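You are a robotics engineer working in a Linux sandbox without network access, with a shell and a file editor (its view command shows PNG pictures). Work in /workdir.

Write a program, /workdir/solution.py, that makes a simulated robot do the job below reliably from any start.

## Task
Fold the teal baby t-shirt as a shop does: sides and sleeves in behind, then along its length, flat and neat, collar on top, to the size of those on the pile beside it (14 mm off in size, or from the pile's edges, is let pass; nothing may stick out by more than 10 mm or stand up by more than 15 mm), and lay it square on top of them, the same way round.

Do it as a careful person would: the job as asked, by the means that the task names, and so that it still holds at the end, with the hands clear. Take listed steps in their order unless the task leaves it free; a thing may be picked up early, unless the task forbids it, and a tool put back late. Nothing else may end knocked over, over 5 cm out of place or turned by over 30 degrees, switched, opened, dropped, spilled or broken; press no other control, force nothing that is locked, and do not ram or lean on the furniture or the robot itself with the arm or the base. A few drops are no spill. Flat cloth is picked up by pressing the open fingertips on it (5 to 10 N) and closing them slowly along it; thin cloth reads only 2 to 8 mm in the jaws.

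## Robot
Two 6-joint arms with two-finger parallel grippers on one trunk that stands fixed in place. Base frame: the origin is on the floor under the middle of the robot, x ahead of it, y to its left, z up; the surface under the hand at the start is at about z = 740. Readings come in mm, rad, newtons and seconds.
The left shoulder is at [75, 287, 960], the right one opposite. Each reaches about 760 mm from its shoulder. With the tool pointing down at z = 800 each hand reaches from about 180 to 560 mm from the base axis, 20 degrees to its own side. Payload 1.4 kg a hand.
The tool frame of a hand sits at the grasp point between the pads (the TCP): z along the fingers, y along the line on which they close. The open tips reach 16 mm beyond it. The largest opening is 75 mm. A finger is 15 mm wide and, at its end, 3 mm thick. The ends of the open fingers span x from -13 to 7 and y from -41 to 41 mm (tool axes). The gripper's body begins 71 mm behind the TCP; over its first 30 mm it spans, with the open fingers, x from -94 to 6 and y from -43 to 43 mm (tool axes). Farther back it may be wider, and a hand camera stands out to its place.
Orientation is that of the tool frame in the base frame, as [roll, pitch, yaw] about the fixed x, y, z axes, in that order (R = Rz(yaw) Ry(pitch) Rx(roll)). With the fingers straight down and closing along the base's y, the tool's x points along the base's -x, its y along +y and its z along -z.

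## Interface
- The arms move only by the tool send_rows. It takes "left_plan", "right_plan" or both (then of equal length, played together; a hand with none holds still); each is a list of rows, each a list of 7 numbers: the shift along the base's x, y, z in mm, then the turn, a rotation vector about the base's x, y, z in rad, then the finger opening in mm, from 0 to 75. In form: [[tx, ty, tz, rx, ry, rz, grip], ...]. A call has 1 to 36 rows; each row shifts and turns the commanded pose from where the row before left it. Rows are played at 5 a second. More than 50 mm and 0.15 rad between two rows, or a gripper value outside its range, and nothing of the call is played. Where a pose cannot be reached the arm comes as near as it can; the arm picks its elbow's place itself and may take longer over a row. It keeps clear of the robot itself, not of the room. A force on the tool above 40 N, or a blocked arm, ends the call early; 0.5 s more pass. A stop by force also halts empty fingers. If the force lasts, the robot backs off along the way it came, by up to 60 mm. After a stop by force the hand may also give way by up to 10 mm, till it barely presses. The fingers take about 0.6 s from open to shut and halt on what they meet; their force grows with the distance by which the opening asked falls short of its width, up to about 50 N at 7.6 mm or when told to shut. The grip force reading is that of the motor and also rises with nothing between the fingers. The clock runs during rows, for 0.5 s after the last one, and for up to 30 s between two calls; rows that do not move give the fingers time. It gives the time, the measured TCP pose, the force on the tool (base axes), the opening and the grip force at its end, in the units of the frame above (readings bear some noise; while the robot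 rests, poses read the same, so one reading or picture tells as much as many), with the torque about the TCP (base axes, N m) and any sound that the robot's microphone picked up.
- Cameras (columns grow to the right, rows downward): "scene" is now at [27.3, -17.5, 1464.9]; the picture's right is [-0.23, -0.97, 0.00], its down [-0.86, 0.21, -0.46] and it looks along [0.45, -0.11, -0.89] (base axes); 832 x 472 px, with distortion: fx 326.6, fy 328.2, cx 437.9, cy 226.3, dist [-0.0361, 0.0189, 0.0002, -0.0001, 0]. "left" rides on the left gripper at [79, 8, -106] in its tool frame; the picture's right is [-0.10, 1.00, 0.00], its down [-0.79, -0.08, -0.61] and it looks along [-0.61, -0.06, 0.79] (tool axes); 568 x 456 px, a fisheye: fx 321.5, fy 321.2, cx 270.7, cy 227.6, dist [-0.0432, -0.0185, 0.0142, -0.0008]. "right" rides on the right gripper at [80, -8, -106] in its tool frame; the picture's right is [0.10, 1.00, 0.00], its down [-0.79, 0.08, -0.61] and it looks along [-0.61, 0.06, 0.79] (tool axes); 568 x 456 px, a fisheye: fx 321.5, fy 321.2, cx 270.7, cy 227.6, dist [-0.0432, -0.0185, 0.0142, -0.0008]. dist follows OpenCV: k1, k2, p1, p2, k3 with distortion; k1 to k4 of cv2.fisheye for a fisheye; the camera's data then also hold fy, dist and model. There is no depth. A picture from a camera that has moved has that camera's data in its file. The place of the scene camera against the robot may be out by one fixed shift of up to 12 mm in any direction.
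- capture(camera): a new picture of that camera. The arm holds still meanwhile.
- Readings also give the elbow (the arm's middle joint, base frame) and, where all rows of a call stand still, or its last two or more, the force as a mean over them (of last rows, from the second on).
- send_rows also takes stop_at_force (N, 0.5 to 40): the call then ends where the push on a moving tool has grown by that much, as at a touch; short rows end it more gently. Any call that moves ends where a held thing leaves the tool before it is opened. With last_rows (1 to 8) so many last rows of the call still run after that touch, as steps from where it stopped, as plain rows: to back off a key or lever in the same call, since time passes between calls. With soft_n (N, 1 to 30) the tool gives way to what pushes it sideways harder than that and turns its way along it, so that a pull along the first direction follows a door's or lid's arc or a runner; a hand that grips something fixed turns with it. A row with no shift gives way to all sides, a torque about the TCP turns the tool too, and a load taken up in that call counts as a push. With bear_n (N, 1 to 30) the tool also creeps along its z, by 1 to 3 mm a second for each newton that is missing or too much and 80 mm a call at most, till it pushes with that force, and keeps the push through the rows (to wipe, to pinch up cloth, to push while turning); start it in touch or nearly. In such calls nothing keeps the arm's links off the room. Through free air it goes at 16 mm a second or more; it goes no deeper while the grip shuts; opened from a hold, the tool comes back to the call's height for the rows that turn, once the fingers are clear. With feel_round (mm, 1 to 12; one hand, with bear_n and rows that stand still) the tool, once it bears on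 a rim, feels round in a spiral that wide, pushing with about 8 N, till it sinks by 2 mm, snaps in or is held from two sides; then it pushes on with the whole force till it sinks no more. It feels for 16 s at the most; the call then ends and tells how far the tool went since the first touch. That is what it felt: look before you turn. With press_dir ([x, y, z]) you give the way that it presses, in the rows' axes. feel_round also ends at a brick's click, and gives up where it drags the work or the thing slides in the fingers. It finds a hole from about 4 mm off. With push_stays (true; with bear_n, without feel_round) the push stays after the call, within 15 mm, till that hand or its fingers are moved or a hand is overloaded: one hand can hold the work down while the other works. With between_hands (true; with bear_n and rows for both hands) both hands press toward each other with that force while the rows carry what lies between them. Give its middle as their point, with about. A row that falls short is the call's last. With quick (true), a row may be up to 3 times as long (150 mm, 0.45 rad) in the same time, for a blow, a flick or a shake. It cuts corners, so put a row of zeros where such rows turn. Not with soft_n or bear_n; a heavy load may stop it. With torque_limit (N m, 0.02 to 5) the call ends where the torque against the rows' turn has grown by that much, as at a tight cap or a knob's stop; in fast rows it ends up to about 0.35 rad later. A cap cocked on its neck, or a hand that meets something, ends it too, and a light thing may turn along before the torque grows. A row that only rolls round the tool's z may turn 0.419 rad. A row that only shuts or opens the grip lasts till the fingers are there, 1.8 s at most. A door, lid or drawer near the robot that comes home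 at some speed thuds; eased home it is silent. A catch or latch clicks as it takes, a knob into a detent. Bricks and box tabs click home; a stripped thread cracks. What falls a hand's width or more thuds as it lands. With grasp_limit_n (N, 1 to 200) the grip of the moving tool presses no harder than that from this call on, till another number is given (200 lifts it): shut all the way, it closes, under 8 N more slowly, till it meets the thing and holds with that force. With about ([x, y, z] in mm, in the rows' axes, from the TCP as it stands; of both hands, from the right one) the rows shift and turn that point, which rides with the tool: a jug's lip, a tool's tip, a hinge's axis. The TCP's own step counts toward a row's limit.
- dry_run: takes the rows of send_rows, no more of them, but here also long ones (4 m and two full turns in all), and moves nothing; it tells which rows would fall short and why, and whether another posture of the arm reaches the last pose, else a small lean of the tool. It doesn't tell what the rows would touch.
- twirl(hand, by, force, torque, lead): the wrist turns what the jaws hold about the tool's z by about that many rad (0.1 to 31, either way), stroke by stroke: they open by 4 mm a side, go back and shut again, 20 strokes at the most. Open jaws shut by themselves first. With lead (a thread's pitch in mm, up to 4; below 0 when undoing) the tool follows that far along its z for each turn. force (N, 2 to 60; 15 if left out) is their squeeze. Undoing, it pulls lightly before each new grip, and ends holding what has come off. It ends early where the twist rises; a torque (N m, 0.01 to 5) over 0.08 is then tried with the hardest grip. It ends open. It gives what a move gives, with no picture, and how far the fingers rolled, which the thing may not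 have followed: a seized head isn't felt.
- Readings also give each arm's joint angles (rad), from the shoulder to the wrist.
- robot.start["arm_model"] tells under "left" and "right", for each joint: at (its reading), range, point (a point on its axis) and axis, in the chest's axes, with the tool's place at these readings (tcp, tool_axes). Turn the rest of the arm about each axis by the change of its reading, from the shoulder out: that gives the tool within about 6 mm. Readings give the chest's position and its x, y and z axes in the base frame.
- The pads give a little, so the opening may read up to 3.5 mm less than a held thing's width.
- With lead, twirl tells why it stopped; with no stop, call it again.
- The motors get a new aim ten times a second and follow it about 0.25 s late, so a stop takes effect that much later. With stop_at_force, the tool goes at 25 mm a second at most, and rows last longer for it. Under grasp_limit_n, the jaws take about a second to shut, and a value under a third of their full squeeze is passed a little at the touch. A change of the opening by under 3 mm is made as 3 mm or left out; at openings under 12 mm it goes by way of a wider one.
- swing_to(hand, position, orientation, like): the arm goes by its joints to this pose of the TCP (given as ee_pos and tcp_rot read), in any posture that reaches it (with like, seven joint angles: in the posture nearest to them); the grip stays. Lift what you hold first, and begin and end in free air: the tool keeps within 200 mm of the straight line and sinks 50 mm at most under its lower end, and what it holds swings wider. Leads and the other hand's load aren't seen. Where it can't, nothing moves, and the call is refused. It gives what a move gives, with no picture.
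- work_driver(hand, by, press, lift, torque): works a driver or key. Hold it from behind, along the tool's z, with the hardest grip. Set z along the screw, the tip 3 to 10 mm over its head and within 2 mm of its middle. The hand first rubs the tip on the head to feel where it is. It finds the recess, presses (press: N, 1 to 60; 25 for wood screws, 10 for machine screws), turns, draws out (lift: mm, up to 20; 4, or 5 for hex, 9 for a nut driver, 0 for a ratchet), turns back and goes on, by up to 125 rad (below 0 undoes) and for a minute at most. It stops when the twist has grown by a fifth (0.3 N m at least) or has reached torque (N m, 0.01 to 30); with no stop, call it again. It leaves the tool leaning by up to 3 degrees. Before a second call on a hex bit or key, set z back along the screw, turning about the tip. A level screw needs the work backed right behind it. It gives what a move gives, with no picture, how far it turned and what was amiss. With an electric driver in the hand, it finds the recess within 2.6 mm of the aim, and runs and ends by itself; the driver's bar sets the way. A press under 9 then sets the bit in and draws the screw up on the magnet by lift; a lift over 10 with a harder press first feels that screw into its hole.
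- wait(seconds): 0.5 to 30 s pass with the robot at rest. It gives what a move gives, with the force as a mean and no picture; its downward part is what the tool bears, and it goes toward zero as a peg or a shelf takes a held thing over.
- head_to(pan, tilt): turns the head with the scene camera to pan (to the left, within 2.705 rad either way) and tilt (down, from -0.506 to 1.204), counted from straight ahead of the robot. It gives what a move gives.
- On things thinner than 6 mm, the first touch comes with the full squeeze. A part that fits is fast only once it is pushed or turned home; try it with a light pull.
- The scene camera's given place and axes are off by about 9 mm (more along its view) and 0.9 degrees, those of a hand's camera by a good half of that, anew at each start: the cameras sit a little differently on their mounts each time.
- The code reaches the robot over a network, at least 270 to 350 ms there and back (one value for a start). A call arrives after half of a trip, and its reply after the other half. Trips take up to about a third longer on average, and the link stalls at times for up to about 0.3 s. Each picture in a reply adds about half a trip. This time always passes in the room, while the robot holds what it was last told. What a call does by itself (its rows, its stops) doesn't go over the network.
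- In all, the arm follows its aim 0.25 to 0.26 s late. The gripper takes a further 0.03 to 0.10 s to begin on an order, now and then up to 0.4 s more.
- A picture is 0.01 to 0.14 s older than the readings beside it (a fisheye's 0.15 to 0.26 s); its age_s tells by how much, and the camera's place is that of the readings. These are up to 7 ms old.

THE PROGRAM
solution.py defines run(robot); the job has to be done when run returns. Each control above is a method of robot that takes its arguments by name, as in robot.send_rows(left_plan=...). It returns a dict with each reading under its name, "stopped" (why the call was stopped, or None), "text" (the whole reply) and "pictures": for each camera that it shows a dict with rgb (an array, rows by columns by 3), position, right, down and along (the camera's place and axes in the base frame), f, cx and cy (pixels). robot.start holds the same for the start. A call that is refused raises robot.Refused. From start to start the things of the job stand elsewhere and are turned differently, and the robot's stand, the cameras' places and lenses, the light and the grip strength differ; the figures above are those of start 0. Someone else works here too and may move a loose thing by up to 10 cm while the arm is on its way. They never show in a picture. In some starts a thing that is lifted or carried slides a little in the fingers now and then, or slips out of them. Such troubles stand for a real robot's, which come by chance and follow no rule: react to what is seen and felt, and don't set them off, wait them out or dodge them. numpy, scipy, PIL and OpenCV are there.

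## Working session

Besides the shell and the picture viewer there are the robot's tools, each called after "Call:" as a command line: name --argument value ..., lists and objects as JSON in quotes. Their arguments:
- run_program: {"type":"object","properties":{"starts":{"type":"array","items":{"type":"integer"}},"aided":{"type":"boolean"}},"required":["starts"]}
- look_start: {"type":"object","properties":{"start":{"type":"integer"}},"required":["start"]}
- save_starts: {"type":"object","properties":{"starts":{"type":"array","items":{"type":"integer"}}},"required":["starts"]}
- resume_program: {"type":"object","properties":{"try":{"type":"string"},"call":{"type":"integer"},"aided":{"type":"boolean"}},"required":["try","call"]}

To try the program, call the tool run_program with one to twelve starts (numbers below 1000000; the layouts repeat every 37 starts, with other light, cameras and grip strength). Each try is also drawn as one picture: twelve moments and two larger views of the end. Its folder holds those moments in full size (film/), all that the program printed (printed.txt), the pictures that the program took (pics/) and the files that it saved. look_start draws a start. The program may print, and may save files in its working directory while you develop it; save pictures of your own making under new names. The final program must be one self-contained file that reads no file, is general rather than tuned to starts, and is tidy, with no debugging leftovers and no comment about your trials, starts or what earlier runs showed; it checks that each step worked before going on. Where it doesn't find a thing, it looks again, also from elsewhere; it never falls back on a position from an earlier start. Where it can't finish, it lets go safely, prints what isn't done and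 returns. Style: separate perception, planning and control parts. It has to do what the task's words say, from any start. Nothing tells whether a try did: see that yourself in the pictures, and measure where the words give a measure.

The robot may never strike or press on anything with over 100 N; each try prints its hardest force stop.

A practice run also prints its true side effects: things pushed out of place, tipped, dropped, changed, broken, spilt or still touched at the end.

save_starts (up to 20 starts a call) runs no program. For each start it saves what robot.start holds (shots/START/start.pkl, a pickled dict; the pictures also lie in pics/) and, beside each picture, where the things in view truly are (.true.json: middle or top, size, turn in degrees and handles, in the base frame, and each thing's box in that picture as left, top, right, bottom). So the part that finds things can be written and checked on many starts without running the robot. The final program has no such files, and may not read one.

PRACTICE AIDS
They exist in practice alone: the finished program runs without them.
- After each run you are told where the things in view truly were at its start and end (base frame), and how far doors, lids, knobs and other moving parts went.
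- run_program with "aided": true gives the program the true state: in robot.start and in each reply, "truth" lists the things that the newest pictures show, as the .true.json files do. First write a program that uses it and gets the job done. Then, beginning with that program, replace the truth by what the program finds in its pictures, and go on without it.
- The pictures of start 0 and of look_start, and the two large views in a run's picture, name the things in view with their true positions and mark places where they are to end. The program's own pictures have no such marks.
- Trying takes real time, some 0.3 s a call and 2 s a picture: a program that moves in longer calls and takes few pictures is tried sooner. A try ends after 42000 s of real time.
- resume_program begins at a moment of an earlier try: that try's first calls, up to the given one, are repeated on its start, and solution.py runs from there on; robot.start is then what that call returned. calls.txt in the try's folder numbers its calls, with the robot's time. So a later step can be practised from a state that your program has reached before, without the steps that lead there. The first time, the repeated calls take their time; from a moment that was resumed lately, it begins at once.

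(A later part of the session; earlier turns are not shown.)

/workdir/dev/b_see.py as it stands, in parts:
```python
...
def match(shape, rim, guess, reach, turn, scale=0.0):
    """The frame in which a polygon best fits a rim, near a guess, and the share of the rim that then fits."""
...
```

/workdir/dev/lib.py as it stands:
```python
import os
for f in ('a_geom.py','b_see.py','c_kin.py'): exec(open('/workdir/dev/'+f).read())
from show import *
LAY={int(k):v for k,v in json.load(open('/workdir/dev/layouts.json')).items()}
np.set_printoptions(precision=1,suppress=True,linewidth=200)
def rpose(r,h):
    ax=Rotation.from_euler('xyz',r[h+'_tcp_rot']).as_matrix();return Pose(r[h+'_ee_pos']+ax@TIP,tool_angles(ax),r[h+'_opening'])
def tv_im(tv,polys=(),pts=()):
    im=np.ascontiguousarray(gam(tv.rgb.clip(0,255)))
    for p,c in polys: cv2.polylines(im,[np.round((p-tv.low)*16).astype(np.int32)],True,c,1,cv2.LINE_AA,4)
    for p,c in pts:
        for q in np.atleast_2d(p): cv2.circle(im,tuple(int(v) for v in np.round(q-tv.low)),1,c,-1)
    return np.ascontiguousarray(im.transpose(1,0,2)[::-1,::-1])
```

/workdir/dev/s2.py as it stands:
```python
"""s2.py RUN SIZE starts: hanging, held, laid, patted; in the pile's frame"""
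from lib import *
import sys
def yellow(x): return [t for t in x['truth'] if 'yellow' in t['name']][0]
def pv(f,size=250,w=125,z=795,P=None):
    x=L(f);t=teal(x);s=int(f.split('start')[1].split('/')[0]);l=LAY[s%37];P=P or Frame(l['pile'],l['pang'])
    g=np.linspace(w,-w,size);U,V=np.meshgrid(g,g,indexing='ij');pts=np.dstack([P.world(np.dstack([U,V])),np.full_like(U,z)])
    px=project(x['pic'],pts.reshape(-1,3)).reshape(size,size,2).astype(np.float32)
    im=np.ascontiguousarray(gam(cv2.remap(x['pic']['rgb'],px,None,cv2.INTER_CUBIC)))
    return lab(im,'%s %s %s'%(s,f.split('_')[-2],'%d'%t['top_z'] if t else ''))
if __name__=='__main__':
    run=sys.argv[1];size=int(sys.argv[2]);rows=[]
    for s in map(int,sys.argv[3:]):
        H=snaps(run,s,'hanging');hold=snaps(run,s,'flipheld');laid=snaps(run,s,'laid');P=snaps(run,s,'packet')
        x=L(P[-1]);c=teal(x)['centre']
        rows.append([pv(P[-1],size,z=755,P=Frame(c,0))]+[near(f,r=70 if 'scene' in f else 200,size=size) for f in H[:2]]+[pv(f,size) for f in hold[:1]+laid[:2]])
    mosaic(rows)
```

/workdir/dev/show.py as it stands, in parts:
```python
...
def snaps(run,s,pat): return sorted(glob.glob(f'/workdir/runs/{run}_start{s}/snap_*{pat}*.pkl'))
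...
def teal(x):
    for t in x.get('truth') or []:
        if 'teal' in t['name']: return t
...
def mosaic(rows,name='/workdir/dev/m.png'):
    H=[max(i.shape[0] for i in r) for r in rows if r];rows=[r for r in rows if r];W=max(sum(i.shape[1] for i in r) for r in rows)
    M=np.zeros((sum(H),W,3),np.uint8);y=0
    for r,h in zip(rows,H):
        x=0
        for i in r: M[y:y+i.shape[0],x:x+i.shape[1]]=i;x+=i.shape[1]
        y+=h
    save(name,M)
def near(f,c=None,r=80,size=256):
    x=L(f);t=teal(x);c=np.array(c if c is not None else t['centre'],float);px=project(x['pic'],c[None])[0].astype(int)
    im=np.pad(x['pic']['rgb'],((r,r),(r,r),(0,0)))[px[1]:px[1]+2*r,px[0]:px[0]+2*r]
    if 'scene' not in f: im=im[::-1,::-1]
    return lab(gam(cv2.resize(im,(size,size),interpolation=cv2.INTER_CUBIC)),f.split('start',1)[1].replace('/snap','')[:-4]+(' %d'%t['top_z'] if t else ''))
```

View /workdir/dev/m.png

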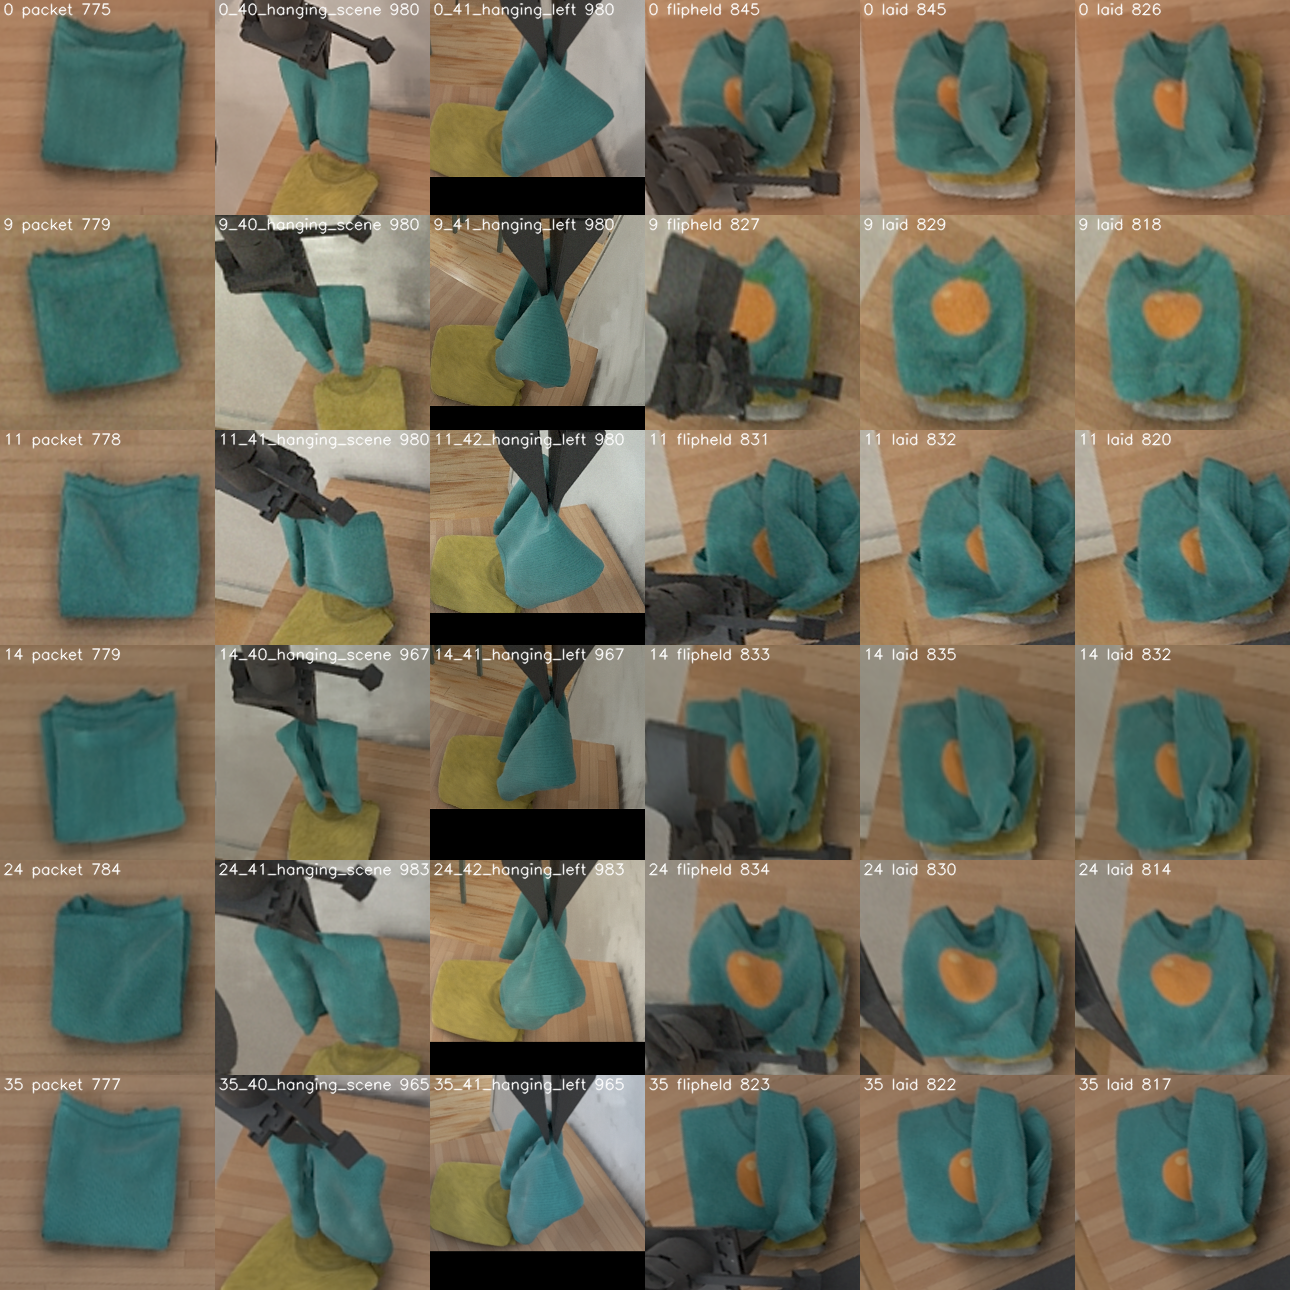

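```bash
cd /workdir/dev; export OMP_NUM_THREADS=1; cat t8.py; python3 t8.py -11; python3 - <<'EOF'
from lib import *
for k in (1,11,35,18,22,27,2,9,16,30,6): print(k,LAY[k])
EOF
```

```text
"""roll planning on all layouts"""
from lib import *
import sys,time
exec(open('d_plan.py').read())
SIDE_HOLD=float(sys.argv[1])
names=[h[0]+n for h in HANDS for n in('Reach','Furn','Table','Body','Fold')]+['AA','AA','HH']
def sp(room,path):
    a=room.spare_along({'left':path,'right':[PARK['right']]*len(path)});r,j=np.unravel_index(a.argmin(),a.shape);return '%d %s %d/%d'%(round(a.min()),names[r],j,len(path))
for i,l in sorted(LAY.items()):
    cal=Calibration(np.random.default_rng(i).normal(size=36)*.8);room=Room(l['pivot'][0]+337,l['pivot'][1]+75,cal.errors)
    P=Frame(l['pile'],l['pang']);F=Frame(l['hem'],l['ang']);c=F.world([(452-l['hem'][0]),0]);K0=Frame(c,l['ang']);K=beside(P)
    sl=plan_moves(room,{'left':sliding_track(K0,K)},13,40,PARK)['left']
    path=plan_moves(room,{'left':rolling_track(K,np.array([SIDE_HOLD,-43.]),P)},26,53,PARK,24)['left']
    rel=lambda p:np.round((p.angles-[P.angle,0,0])/DEG).astype(int)
    print(i,'slide',sp(room,sl),rel(sl[-1])[:2],'roll',sp(room,path),rel(path[0]),rel(path[len(path)//2]),rel(path[-1]))
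0 slide 13 lReach 0/16 [0 9] roll 17 lTable 0/22 [ 0 20 33] [  0  20 -29] [  0  20 -58]
1 slide 18 lReach 0/26 [0 0] roll 9 lReach 16/22 [  6 -11  31] [  0  -3 -28] [-10  13 -27]
2 slide 13 lReach 0/17 [ 0 11] roll 8 lTable 0/22 [-6 38 32] [  0  37 -29] [  0  37 -58]
3 slide 13 lReach 0/18 [0 2] roll 17 lTable 0/22 [ 0 20 33] [  0  20 -29] [  0  20 -58]
4 slide 14 lReach 0/14 [0 3] roll 6 lBody 21/22 [-3 21 32] [  0  19 -29] [  4  13 -57]
5 slide 8 lReach 16/22 [0 5] roll 11 lReach 21/22 [ 1 26 33] [  0  26 -29] [ -1  28 -57]
6 slide 8 lFurn 16/22 [ 0 15] roll 8 lTable 0/22 [-5 39 32] [  0  38 -29] [  0  38 -58]
7 slide 25 rFurn 0/20 [0 0] roll 11 lTable 0/22 [ 0 33 33] [  0  32 -29] [  0  32 -58]
8 slide 28 rReach 0/19 [0 0] roll 16 lTable 0/22 [ 0 22 33] [  0  22 -29] [  0  22 -57]
9 slide 6 lFurn 14/20 [ 0 20] roll 8 lTable 0/22 [-5 39 32] [  0  37 -29] [  0  37 -58]
10 slide 22 lReach 0/18 [0 0] roll 17 lTable 0/22 [ 0 20 33] [  0  20 -29] [  0  20 -58]
11 slide 2 lBody 23/29 [-44  11] roll 7 lTable 0/22 [ 10 -13  31] [  0  -6 -28] [ -8   7 -36]
12 slide 30 lReach 0/15 [0 0] roll 8 lBody 20/22 [ 0 17 33] [  0  17 -29] [  0  15 -58]
13 slide 13 lReach 0/20 [0 4] roll 17 lTable 0/22 [ 0 20 33] [  0  20 -29] [  0  20 -58]
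14 slide 13 lReach 0/21 [ 0 14] roll 11 lTable 0/22 [-2 35 33] [  0  34 -29] [  0  34 -58]
15 slide 14 lReach 0/18 [ 0 17] roll 8 lTable 0/22 [-4 39 33] [  0  37 -29] [  0  37 -58]
16 slide 36 rReach 0/20 [0 0] roll 7 lTable 0/22 [ 0 39 33] [  0  44 -29] [  7  47 -51]
17 slide 13 lReach 0/19 [0 4] roll 8 lBody 20/22 [-4 21 32] [  0  18 -29] [ -2  16 -59]
18 slide 30 rReach 0/24 [0 0] roll 8 lBody 0/22 [ 4  8 33] [  0  13 -29] [  2  16 -44]
19 slide 30 rReach 0/22 [0 0] roll 8 lBody 1/22 [ 1 19 33] [  0  20 -29] [  2  20 -54]
20 slide 20 lReach 0/15 [0 0] roll 15 lTable 0/22 [-1 25 33] [  0  24 -29] [  0  24 -58]
21 slide 13 lReach 0/20 [ 0 12] roll 17 lTable 0/22 [ 0 20 33] [  0  20 -29] [  0  20 -58]
22 slide 4 lBody 18/24 [-10  19] roll 11 lBody 0/22 [ 9  2 33] [  0   8 -29] [ -3  17 -46]
23 slide 27 rReach 0/17 [0 0] roll 11 lTable 0/22 [ 0 32 33] [  0  32 -29] [ -1  35 -55]
24 slide 34 rReach 0/18 [0 0] roll 15 lTable 0/22 [ 0 26 33] [  0  27 -29] [ -2  31 -55]
25 slide 13 lReach 0/17 [0 4] roll 12 lTable 0/22 [-1 33 33] [  0  32 -29] [  0  32 -58]
26 slide 28 lReach 0/19 [0 0] roll 17 lTable 0/22 [ 0 20 33] [  0  20 -29] [  0  20 -58]
27 slide 5 lBody 20/21 [ 4 12] roll 7 lBody 21/22 [-2  8 32] [  0   6 -29] [  4  -1 -57]
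28 slide 13 lReach 0/20 [0 8] roll 17 lTable 0/22 [ 0 20 33] [  0  20 -29] [  0  20 -58]
29 slide 13 lReach 0/18 [0 4] roll 16 lTable 0/22 [ 0 22 33] [  0  22 -29] [  0  22 -58]
30 slide 8 lReach 14/20 [0 5] roll 9 lTable 0/22 [ 0 36 33] [ -5  36 -31] [  7  34 -53]
31 slide 14 lReach 0/19 [ 0 11] roll 17 lTable 0/22 [ 0 20 33] [  0  20 -29] [  0  20 -58]
32 slide 13 lReach 0/16 [0 1] roll 13 lBody 21/22 [-2 29 32] [  0  28 -29] [  0  28 -58]
33 slide 13 lReach 0/17 [-1 23] roll 14 lTable 0/22 [-1 29 33] [  0  29 -29] [  0  29 -58]
34 slide 13 lReach 0/18 [ 0 15] roll 11 lTable 0/22 [-2 34 33] [  0  33 -29] [  0  33 -58]
35 slide 7 lReach 0/29 [48 -4] roll 4 lBody 0/21 [  0 -17  27] [  0 -11 -28] [-10   4 -38]
36 slide 27 lReach 0/15 [0 0] roll 17 lTable 0/22 [ 0 20 33] [  0  20 -29] [  0  20 -58]
1 {'centre': [377.0, 37.0], 'hem': [194.5, 34.5], 'ang': 0.013137930187463589, 'pivot': [341.0, -274.0], 'pile': [379.0, 389.0], 'pang': -0.4537856055185257}
11 {'centre': [364.0, -22.0], 'hem': [181.5, -13.5], 'ang': -0.04813796519812424, 'pivot': [291.0, -324.0], 'pile': [304.0, 364.0], 'pang': -0.24434609527920614}
35 {'centre': [361.0, -45.0], 'hem': [178.5, -40.5], 'ang': -0.027730116313042872, 'pivot': [291.0, -374.0], 'pile': [311.0, 286.0], 'pang': -0.4188790204786391}
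18 {'centre': [423.0, 45.0], 'hem': [242.0, 23.5], 'ang': 0.12145802636997763, 'pivot': [341.0, -274.0], 'pile': [336.0, 426.0], 'pang': -0.12217304763960307}
22 {'centre': [381.0, -70.0], 'hem': [198.5, -81.5], 'ang': 0.062691462902043, 'pivot': [291.0, -374.0], 'pile': [381.0, 300.0], 'pang': -0.3490658503988659}
27 {'centre': [362.0, -53.0], 'hem': [180.5, -70.0], 'ang': 0.09343142557081215, 'pivot': [291.0, -374.0], 'pile': [291.0, 287.0], 'pang': 0.06981317007977318}
2 {'centre': [362.0, -51.0], 'hem': [179.5, -57.5], 'ang': 0.0364801591229497, 'pivot': [291.0, -374.0], 'pile': [388.0, 292.0], 'pang': 0.3839724354387525}
9 {'centre': [362.0, 3.0], 'hem': [180.0, -12.0], 'ang': 0.08459296084681661, 'pivot': [291.0, -324.0], 'pile': [413.0, 352.0], 'pang': 0.4886921905584123}
16 {'centre': [465.0, 84.0], 'hem': [283.0, 73.5], 'ang': 0.059869885156527164, 'pivot': [391.0, -224.0], 'pile': [492.0, 455.0], 'pang': -0.33161255787892263}
30 {'centre': [522.0, 39.0], 'hem': [340.0, 52.0], 'ang': -0.07296962822442722, 'pivot': [441.0, -274.0], 'pile': [549.0, 410.0], 'pang': -0.08726646259971647}
6 {'centre': [424.0, 41.0], 'hem': [241.5, 43.0], 'ang': -0.011678301181669987, 'pivot': [341.0, -274.0], 'pile': [418.0, 396.0], 'pang': 0.5585053606381855}
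```

```bash
cd /workdir/dev; sed -n '/FOLDED left/,$p' ../runs/033_start27/log.txt | cut -c1-210 | head -30; grep -c "touch .* False" ../runs/03[23]_start*/log.txt | grep -v ":0"
```

```text
FOLDED left [74.2 71.3] max 74.8
   TRUE locate [[428, -67, 744], 766, [585, -21, 742]] pile [291, 287, 4]
locate [ 0.  -0.1] 7.2 100
 t118.8 w905 n20 |r tip [ 512 -234 772] err [-0.6 1.6 1.8] r[ 0 0 -0] F [-2 -1 3] op 35.2 |l tip [ 266 -192 772] err [ 0.2 -0.2 2.9] r[-0 -0 1] F [ 1 -2 2] op 40.5 
unmoved 100 465
 t121.1 w917 n5 |r tip [ 512 -235 756] err [-0.6 0.8 2.4] r[ 0 0 -0] F [-0 0 3] op 35.2 |l tip [ 265 -191 755] err [-0.3 0.7 1.8] r[ 0 -0 0] F [-0 -2 0] op 40.5 
 t125.7 w964 n20 stop |r tip [ 526 -232 739] err [13.7 3.8 13 ] r[ 1 -3 -0] F [-2 -1 12] op 35.2 
touch right False -18.0
 t128.3 w1017 n20 stop |l tip [ 266 -192 750] err [ 0.4 0.2 24.9] r[-0 -0 0] F [ 0 -0 3] op 40.5 touch
touch left True 6.9
 t131.6 w1086 n13 bear |r tip [ 535 -219 740] err [21.3 2.7 -3.6] r[ 1 -5 0] F [-4 -2 8] op 1.8 |l tip [ 277 -187 741] err [-1 -4.9 -1.5] r[-1 0 -0] F [-1 -4 9] op 2.0 
PINCH right 0 1.8 yaw -5 lean 36 tilt 0 open 35.0 z 0.3
PINCH left 0 2.0 yaw -50 lean 20 tilt 0 open 39.0 z 1.3
follow pinched [ -5.8 -20.4] 3.7 100
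 t137.8 w1207 n21 |r tip [499 -15 758] err [13.8 4.1 -1.3] r[ 3 -2 -1] F [-2 -3 2] op 0.0 |l tip [ 271 -121 758] err [-0.9 -0.1 -0.8] r[-0 0 -1] F [ 2 -2 0] op 2.0 
CARRY STOPPED 19 20
 t138.9 w1222 n2 |r tip [499 -15 758] err [13.8 4.1 -1.3] r[ 3 -2 -1] F [-3 -2 1] op 0.0 |l tip [ 271 -121 758] err [-1  0 -0.8] r[-0 0 -1] F [ 1 -2 -0] op 2.0 
   TRUE held [[422, -73, 745], 768, [576, -25, 742]] pile [291, 287, 4]
follow held [-0.8  1.8] -0.8 100
HELD right wish [73.8 74.7] excess [9.8 nan] [0.0, 2.0]
 t141.4 w1288 n5 |l tip [267 -97 757] err [-0  0.6 -2.2] r[ 0 -0 -0] F [ 0 -6 -2] op 2.0 |r tip [495  9 758] err [14.8 5 -1.4] r[ 3 -3 -1] F [-7 -5 0] op 0.0 
 t146.8 w1333 n23 |r tip [ 211 -215 982] err [13.1 5 -3 ] r[ 1 -3 -0] F [-0 1 -2] op 40.2 |l tip [266 420 964] err [ 0.6 -0.5 -1 ] r[-0 -0 0] F [-4 -3 -2] op 40.2 
   TRUE folded [[420, -73, 746], 768, [574, -27, 742]] pile [291, 287, 4]
follow folded [-1.3  0.6] -0.2 96
FOLDED right [ 83.7 203.6] max 204.4
AGAIN the side has not stayed folded
 t148.8 w1341 n4 |l tip [266 420 970] err [ 0.6 -0.2 -0.7] r[-0 -0 0] F [-2 -2 -2] op 40.2 |r tip [ 211 -215 988] err [12.9 4.9 -2.9] r[ 1 -3 -0] F [-0 -1 -3] op 40.2 
 t150.1 w1344 n3 |l tip [264 418 965] err [-0.9 -1.7 -0.2] r[-0 0 0] F [1 0 0] op 40.2 |r tip [ 210 -216 983] err [12.3 4.1 -2.5] r[ 1 -3 -0] F [1 1 3] op 40.2 
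   TRUE locate [[420, -73, 746], 768, [574, -27, 742]] pile [291, 287, 4]
locate [-1.5 10.6] 7.9 46
../runs/033_start2/log.txt:1
../runs/033_start27/log.txt:1
../runs/033_start9/log.txt:1
```

```bash
cd /workdir/dev; cat > t11.py <<'EOF'
import re,glob,numpy as np
np.set_printoptions(precision=2,suppress=True)
X=[];Y=[]
def err(l):
    m=re.search(r'\|l tip \[([^\]]*)\] err \[([^\]]*)\] r\[([^\]]*)\]',l)
    return np.array((m[1]+' '+m[2]+' '+m[3]).split(),float) if m else None
for f in glob.glob('/workdir/runs/03[23]_start*/log.txt'):
    ls=[l for l in open(f) if re.match(r' t\d',l) and '|l' in l]
    for i,l in enumerate(ls):
        if ' bear' in l and 'op 72' in l or ' bear' in l and 'op 71' in l:
            try: a,b,c=err(ls[i-2]),err(ls[i-1]),err(ls[i+2])
            except Exception: continue
            if a[2]>950 and c[2]>950: X.append(b[3:6]);Y.append(c[3:6]-a[3:6])
X,Y=np.array(X),np.array(Y);print(len(X),X.std(0),[np.polyfit(X[:,k],Y[:,k],1) for k in range(2)],[np.corrcoef(X[:,k],Y[:,k])[0,1] for k in range(2)])
EOF
python3 t11.py; grep -B2 -A4 "touch .* False" ../runs/033_start{2,9}/log.txt | cut -c1-230 | sed 's/.*log.txt.//'; grep -h "touch " ../runs/033_start*/log.txt | grep -v " t" | awk '{print $4}' | sort -n | tr '\n' ' '
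```

```text
58 [1.09 2.06 2.32] [array([-0.03, -0.47]), array([-0.01,  0.37])] [np.float64(-0.03247012732748205), np.float64(-0.015224401108954445)]
 t165.1 w1566 n5 |l tip [228 16 754] err [-2.2 0 -1.6] r[0 0 0] F [-0 1 2] op 32.5 |r tip [ 225 -113 757] err [ 0.9 -0.3 3.2] r[-0 0 -0] F [-0 0 2] op 32.2 
 t169.8 w1724 n20 stop |l tip [229 16 744] err [-1.4 -0.1 17.1] r[0 0 0] F [-1 1 3] op 32.5 
touch left False -18.0
 t172.8 w1839 n20 stop |r tip [ 226 -113 746] err [ 1.8 -0.2 19.7] r[-0 -0 -0] F [-2 -1 6] op 32.2 touch
touch right True 1.7
 t175.9 w1957 n12 bear |l tip [239  5 743] err [-3.8 -6.2 -1.6] r[-1 1 -0] F [-3 3 7] op 2.6 |r tip [ 237 -110 745] err [-0.2 3.7 1.6] r[ 1 -0 -0] F [-5 -2 12] op 3.2 
PINCH left 0 2.6 yaw -114 lean 41 tilt 4 open 33.0 z 2.7
--
 t132.4 w957 n5 |r tip [ 517 -175 754] err [-0.8 1.6 0.6] r[ 0 0 -0] F [-1 0 2] op 35.7 |l tip [ 271 -132 755] err [-0.4 0.5 2.7] r[-0 -0 0] F [-1 0 1] op 39.5 
 t137.1 w1030 n20 stop |r tip [ 532 -170 738] err [13.8 6.1 12.1] r[ 1 -3 0] F [-4 -1 11] op 35.7 
touch right False -18.0
 t139.9 w1099 n20 stop |l tip [ 271 -132 748] err [-0.7 0.4 23.5] r[-0 -0 0] F [0 0 2] op 39.5 touch
touch left True 5.5
 t143.2 w1173 n13 bear |r tip [ 542 -155 739] err [23.8 6.2 -4.5] r[ 2 -6 -0] F [-5 -2 9] op 1.5 |l tip [ 282 -126 741] err [-1 -5 -1.4] r[-1 0 0] F [-0 -4 9] op 1.5 
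PINCH right 0 1.5 yaw -3 lean 36 tilt 0 open 36.0 z -0.7
-18.0 -18.0 -18.0 -8.7 -6.1 -6.0 -5.9 -5.6 -5.4 -5.4 -5.3 -5.1 -4.7 -4.7 -4.5 -4.2 -4.1 -4.1 -4.1 -3.7 -3.7 -3.3 -3.1 -3.1 -2.9 -2.8 -2.5 -2.4 -2.4 -2.4 -2.2 -2.2 -2.1 -2.0 -2.0 -2.0 -2.0 -1.8 -1.7 -1.2 -1.1 -0.7 -0.6 -0.6 -0.6 -0.5 -0.5 -0.5 -0.5 -0.4 -0.2 -0.2 -0.2 -0.1 -0.1 0.1 0.1 0.2 0.3 0.5 0.6 0.6 0.6 0.6 0.8 1.0 1.1 1.1 1.2 1.3 1.5 1.7 1.9 1.9 1.9 2.0 2.1 2.2 2.3 2.4 2.4 3.1 3.6 4.0 4.5 4.7 4.8 4.9 5.0 5.3 5.4 5.5 6.0 6.5 6.9 7.9 
```

```bash
cd /workdir/dev; cat > t12.py <<'EOF'
import re,glob,numpy as np
np.set_printoptions(precision=1,suppress=True,linewidth=200)
rows=[]
def err(l,h):
    m=re.search(r'\|%s tip \[([^\]]*)\] err \[([^\]]*)\] r\[([^\]]*)\] F \[([^\]]*)\]'%h,l)
    return np.array((m[1]+' '+m[2]+' '+m[3]+' '+m[4]).split(),float) if m else None
for f in glob.glob('/workdir/runs/03[0123]_start*/log.txt'):
    T={};B=None;n=0
    for l in open(f):
        if re.match(r' t\d',l):
            if ' stop ' in l:
                for h in 'lr':
                    if err(l,h) is not None: T[h]=err(l,h)
            if ' bear ' in l: B=l
        if l.startswith('touch'): w=l.split();T[w[1][0]+'z']=float(w[3])
        if l.startswith('PINCH'):
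            w=l.split();h=w[1][0];yaw,lean,tilt=[float(w[k]) for k in (5,7,9)]
            d=np.array([np.cos(np.radians(yaw)),np.sin(np.radians(yaw))]);b=err(B,h)
            if b is None or h not in T: continue
            rows.append([h=='r',lean,tilt,T[h][3:5]@d,b[3:5]@d,T[h+'z'],float(w[3]),np.hypot(b[0]-60,b[1]-(300 if h=='l' else -300)),b[11]])
R=np.array(rows)
for name,sel in (('single',R[:,2]<1),('hem',abs(R[:,2]-4)<1),('packet',R[:,2]>15)):
  for lo,hi in ((-20,5),(5,15),(15,25),(25,32),(32,50)):
    for far in (0,1):
      s=R[sel&(R[:,1]>=lo)&(R[:,1]<hi)&((R[:,7]>430)==far)]
      if len(s): print(name,lo,hi,'far' if far else 'near',len(s),'touch slide %.1f+-%.1f max %.0f  bear slide %.1f+-%.1f max %.0f  tz %.1f+-%.1f F %.0f'%(s[:,3].mean(),s[:,3].std(),s[:,3].max(),s[:,4].mean(),s[:,4].std(),s[:,4].max(),s[:,5].mean(),s[:,5].std(),s[:,8].mean()))
EOF
python3 t12.py
```

```text
single -20 5 near 7 touch slide -1.2+-0.7 max -0  bear slide -1.8+-0.3 max -1  tz 0.4+-0.7 F 9
single -20 5 far 39 touch slide -0.4+-0.8 max 1  bear slide -1.3+-0.7 max 1  tz -1.4+-3.4 F 9
single 5 15 near 11 touch slide -1.2+-1.1 max 1  bear slide -0.3+-1.1 max 1  tz -0.0+-3.6 F 9
single 5 15 far 37 touch slide -1.0+-1.0 max 1  bear slide -0.3+-1.0 max 2  tz -1.0+-4.4 F 9
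single 15 25 near 10 touch slide -0.5+-0.7 max 1  bear slide 2.0+-1.2 max 4  tz 1.6+-1.3 F 10
single 15 25 far 48 touch slide -0.4+-0.9 max 1  bear slide 2.8+-1.5 max 7  tz -0.0+-4.4 F 9
single 25 32 near 2 touch slide 1.3+-1.5 max 3  bear slide 3.9+-1.9 max 6  tz 2.6+-1.0 F 10
single 25 32 far 16 touch slide 2.6+-2.6 max 8  bear slide 6.3+-1.8 max 9  tz -2.5+-4.1 F 8
single 32 50 far 32 touch slide 8.9+-5.5 max 18  bear slide 11.9+-3.8 max 23  tz -1.9+-7.4 F 9
hem 15 25 near 1 touch slide -0.1+-0.0 max -0  bear slide 3.7+-0.0 max 4  tz 1.7+-0.0 F 12
hem 25 32 near 104 touch slide 0.5+-2.0 max 9  bear slide 5.8+-1.9 max 10  tz -1.1+-2.7 F 9
hem 25 32 far 8 touch slide 3.3+-3.4 max 8  bear slide 6.9+-1.5 max 9  tz 3.4+-2.6 F 9
hem 32 50 near 7 touch slide 0.3+-1.5 max 4  bear slide 6.5+-1.1 max 8  tz -2.2+-7.1 F 8
packet -20 5 near 16 touch slide -0.9+-1.3 max 2  bear slide -1.5+-3.8 max 3  tz 0.4+-1.7 F 6
packet 5 15 near 16 touch slide -1.3+-1.0 max 0  bear slide 1.7+-1.3 max 4  tz 0.9+-1.8 F 6
packet 5 15 far 5 touch slide -1.5+-1.2 max 1  bear slide 1.8+-1.1 max 4  tz 1.1+-1.1 F 6
packet 15 25 near 3 touch slide -0.0+-0.5 max 0  bear slide 2.3+-0.8 max 3  tz 1.2+-2.2 F 8
packet 15 25 far 3 touch slide 0.2+-2.2 max 3  bear slide 2.9+-1.3 max 4  tz -0.2+-1.8 F 9
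packet 25 32 near 8 touch slide -1.2+-1.6 max 1  bear slide 3.6+-2.1 max 7  tz 1.2+-1.4 F 5
packet 25 32 far 12 touch slide -0.3+-3.4 max 10  bear slide 5.8+-2.5 max 9  tz -0.2+-2.2 F 7
packet 32 50 near 4 touch slide -0.3+-0.6 max 0  bear slide 6.1+-2.2 max 9  tz 2.2+-1.3 F 8
packet 32 50 far 18 touch slide -0.9+-1.0 max 1  bear slide 6.3+-2.5 max 11  tz -0.1+-0.9 F 8
```

```bash
cd /workdir/dev; cat > s9.py <<'EOF'
from s4 import *
ims=[]
for a in sys.argv[2:]:
    s=int(a);f=snaps(sys.argv[1],s,'side')
    if f: ims.append(near(f[0],r=75,size=370))
    print(s,[teal(L(g))['top_z'] for g in snaps(sys.argv[1],s,'laid')])
mosaic([ims[k:k+4] for k in range(0,len(ims),4)])
EOF
python3 s9.py 033 0 1 5 8 9 11 14 16 24
```

```text
0 [815.0, 809.0]
1 [816.0, 810.0]
5 [821.0, 811.0]
8 [824.0, 812.0]
9 [814.0, 810.0]
11 [815.0, 811.0]
14 [819.0, 813.0]
16 [821.0, 812.0]
24 [822.0, 816.0]
```

View /workdir/dev/m.png

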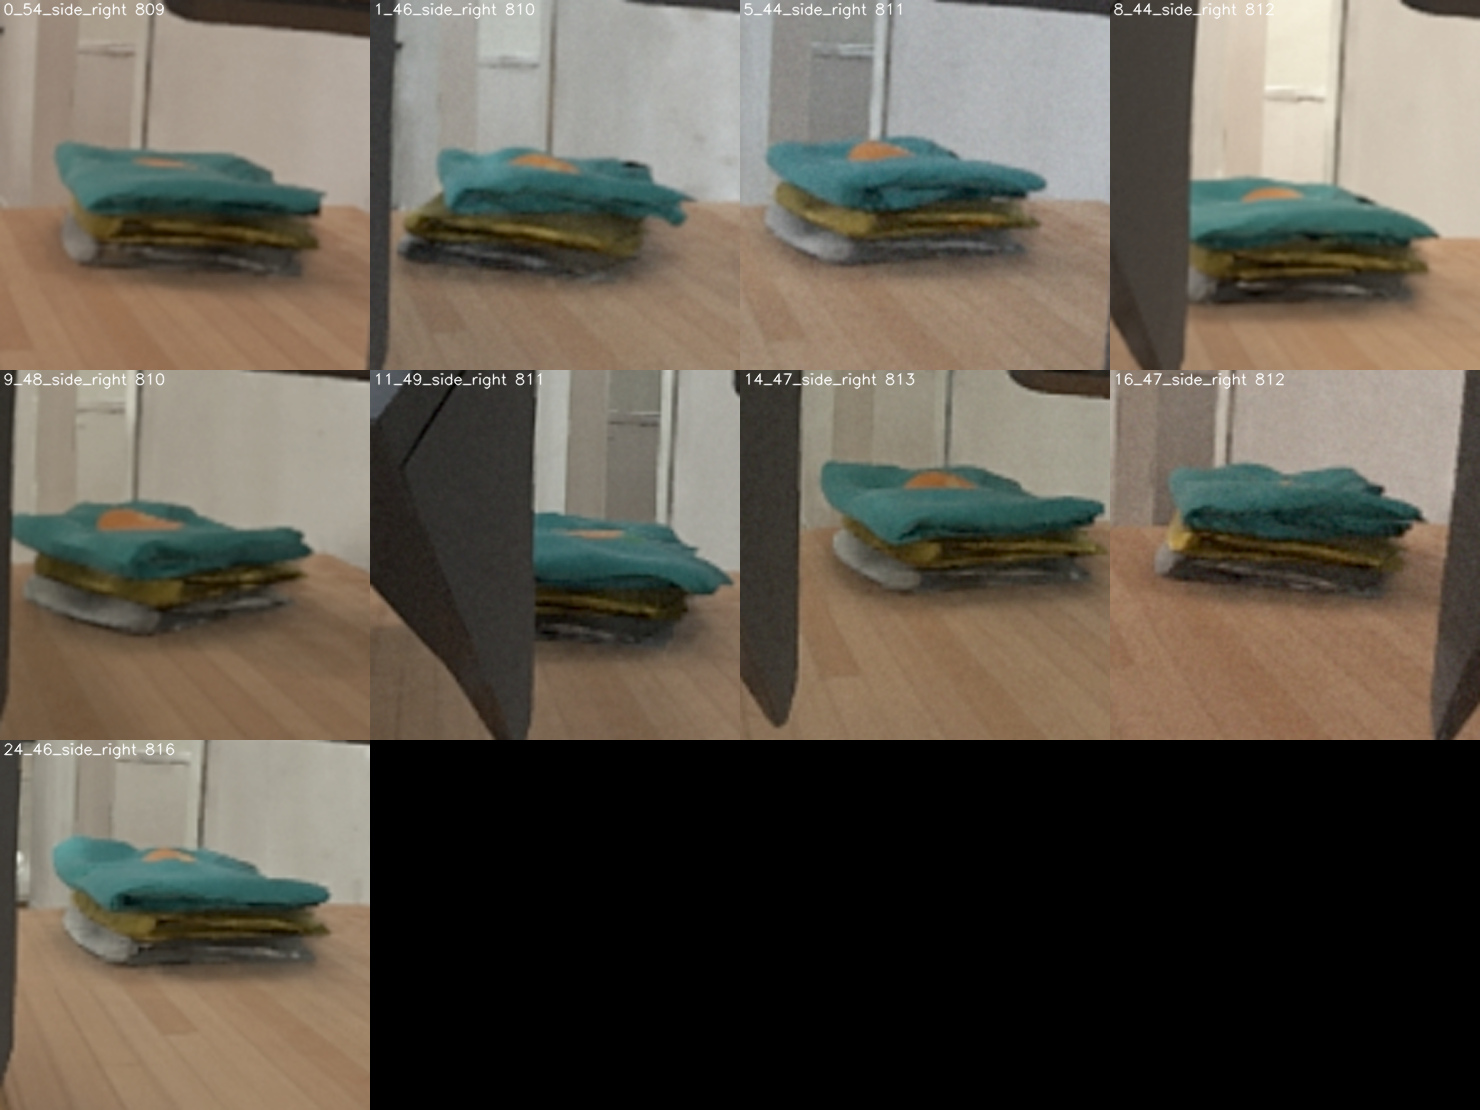

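```bash
cd /workdir/dev; for r in 033_start30 032_start30 033_start24 033_start1; do echo == $r; grep CALIB ../runs/$r/log.txt; tac ../runs/$r/log.txt | sed -n '/follow drawn/,/^locate/p' | tac | grep -E " t[0-9]|touch" | cut -c1-200 | tail -6; done
```

```text
== 033_start30
CALIBRATED 15 92 [-0.6 -0.   0.9 -2.8 -0.4  0.2] [ 0.6  0.6 -2.1 -5.3  2.4  0.1]
 t146.5 w1368 n20 stop |l tip [337 107 740] err [ 0.1 -1.4 13.5] r[-0 0 0] F [-1 1 4] op 31.9 touch
touch left True -4.5
 t149.9 w1488 n20 stop |r tip [336 -10 742] err [ 1.4 -0.6 15.1] r[ 0 0 -0] F [-1 -1 1] op 32.1 touch
touch right True -2.9
 t152.9 w1583 n12 bear |l tip [351 103 745] err [ 0.6 -4.8 1.1] r[-1 0 0] F [-4 1 10] op 4.0 |r tip [350 -4 745] err [2.2 5.6 1 ] r[ 1 -1 -0] F [-5 -2 7] op 2.6 
 t156.5 w1714 n9 |l tip [259 112 866] err [ 1.8 -1.1 2.1] r[-1 -0 -0] F [ 0 -1 -2] op 4.0 |r tip [257 -9 863] err [ 1.8 0.2 -0.9] r[ 0 -1 1] F [-0 -1 -2] op 2.6 
== 032_start30
CALIBRATED 15 92 [-0.4 -0.1  0.6 -2.4 -0.4  0.3] [ 0.5  0.1 -2.2 -4.7  2.4 -0.2]
 t153.9 w2095 n4 |l tip [332 111 766] err [-0.6 -0.3 1.2] r[-0 0 -0] F [ 2 0 -3] op 36.1 
 t155.6 w2141 n5 |l tip [333 112 758] err [-0.3 0.5 3 ] r[-0 0 -0] F [-0 0 2] op 36.1 
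 t158.9 w2244 n20 stop |l tip [332 111 745] err [-1.1 -0.6 18.2] r[-0 0 -0] F [1 2 2] op 36.1 touch
touch left True 0.2
 t162.0 w2344 n12 bear |l tip [347 108 745] err [-0.5 -3.3 0.9] r[-1 0 0] F [-5 1 8] op 3.5 
 t165.1 w2439 n9 |l tip [262 114 865] err [ 1.1 -0.6 0.9] r[ 0 -0 -0] F [ 1 -0 -3] op 3.3 |r tip [258 -0 870] err [0.9 7.5 5.8] r[ 2 -1 0] F [ 2 1 -1] op 3.5 
== 033_start24
CALIBRATED 15 94 [-0.2 -0.   0.5 -0.6 -0.1  0.5] [ 0.4  1.3  1.   0.7  0.4 -0.6]
 t150.1 w1695 n20 stop |l tip [300 178 741] err [ 0.5 0.6 14.7] r[ 0 -0 0] F [-0 1 3] op 32.3 touch
touch left True -3.3
 t153.0 w1823 n20 stop |r tip [300 72 751] err [ 5  7.5 24 ] r[ 2 -1 -0] F [2 3 1] op 32.3 touch
touch right True 6.0
 t156.2 w1961 n12 bear |l tip [311 174 744] err [-0.6 -3.2 0.7] r[-1 0 -0] F [-5 1 12] op 4.2 |r tip [309 72 744] err [1.5 9.3 0.3] r[ 2 -0 0] F [-3 -2 9] op 3.2 
 t159.7 w2087 n8 |l tip [260 181 868] err [-0 -1.7 3.8] r[-1 -0 -1] F [-3 -0 -1] op 2.6 |r tip [255 65 862] err [-0.4 0 -2.5] r[-0 0 0] F [ 0 -1 -3] op 3.2 
== 033_start1
CALIBRATED 15 95 [-0.9  0.3  1.3 -0.4 -2.5  0.3] [ 0.5  0.1  0.  -1.3  1.7  0.4]
 t172.9 w1859 n20 stop |l tip [237 81 743] err [ 0.2 -0.9 16.3] r[ 0 -0 0] F [0 2 4] op 31.7 touch
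touch left True -1.7
 t175.9 w1982 n20 stop |r tip [244 -34 744] err [ 0.4 -0 17.4] r[ 1 -0 -0] F [1 0 3] op 32.2 touch
touch right True -0.6
 t179.5 w2107 n12 bear |l tip [251 77 746] err [ 1.1 -5.3 2.1] r[-2 -0 -0] F [-3 1 5] op 2.2 |r tip [255 -29 745] err [-1.3 4.2 1 ] r[1 1 0] F [-4 -3 11] op 4.2 
 t182.8 w2207 n7 |l tip [254 85 868] err [ 0.8 -0  3.8] r[ 0 -0 0] F [-1 -1 -2] op 2.2 |r tip [259 -36 864] err [-1.2 -1.1 0.3] r[-0 0 0] F [-0 2 -3] op 4.0 
```

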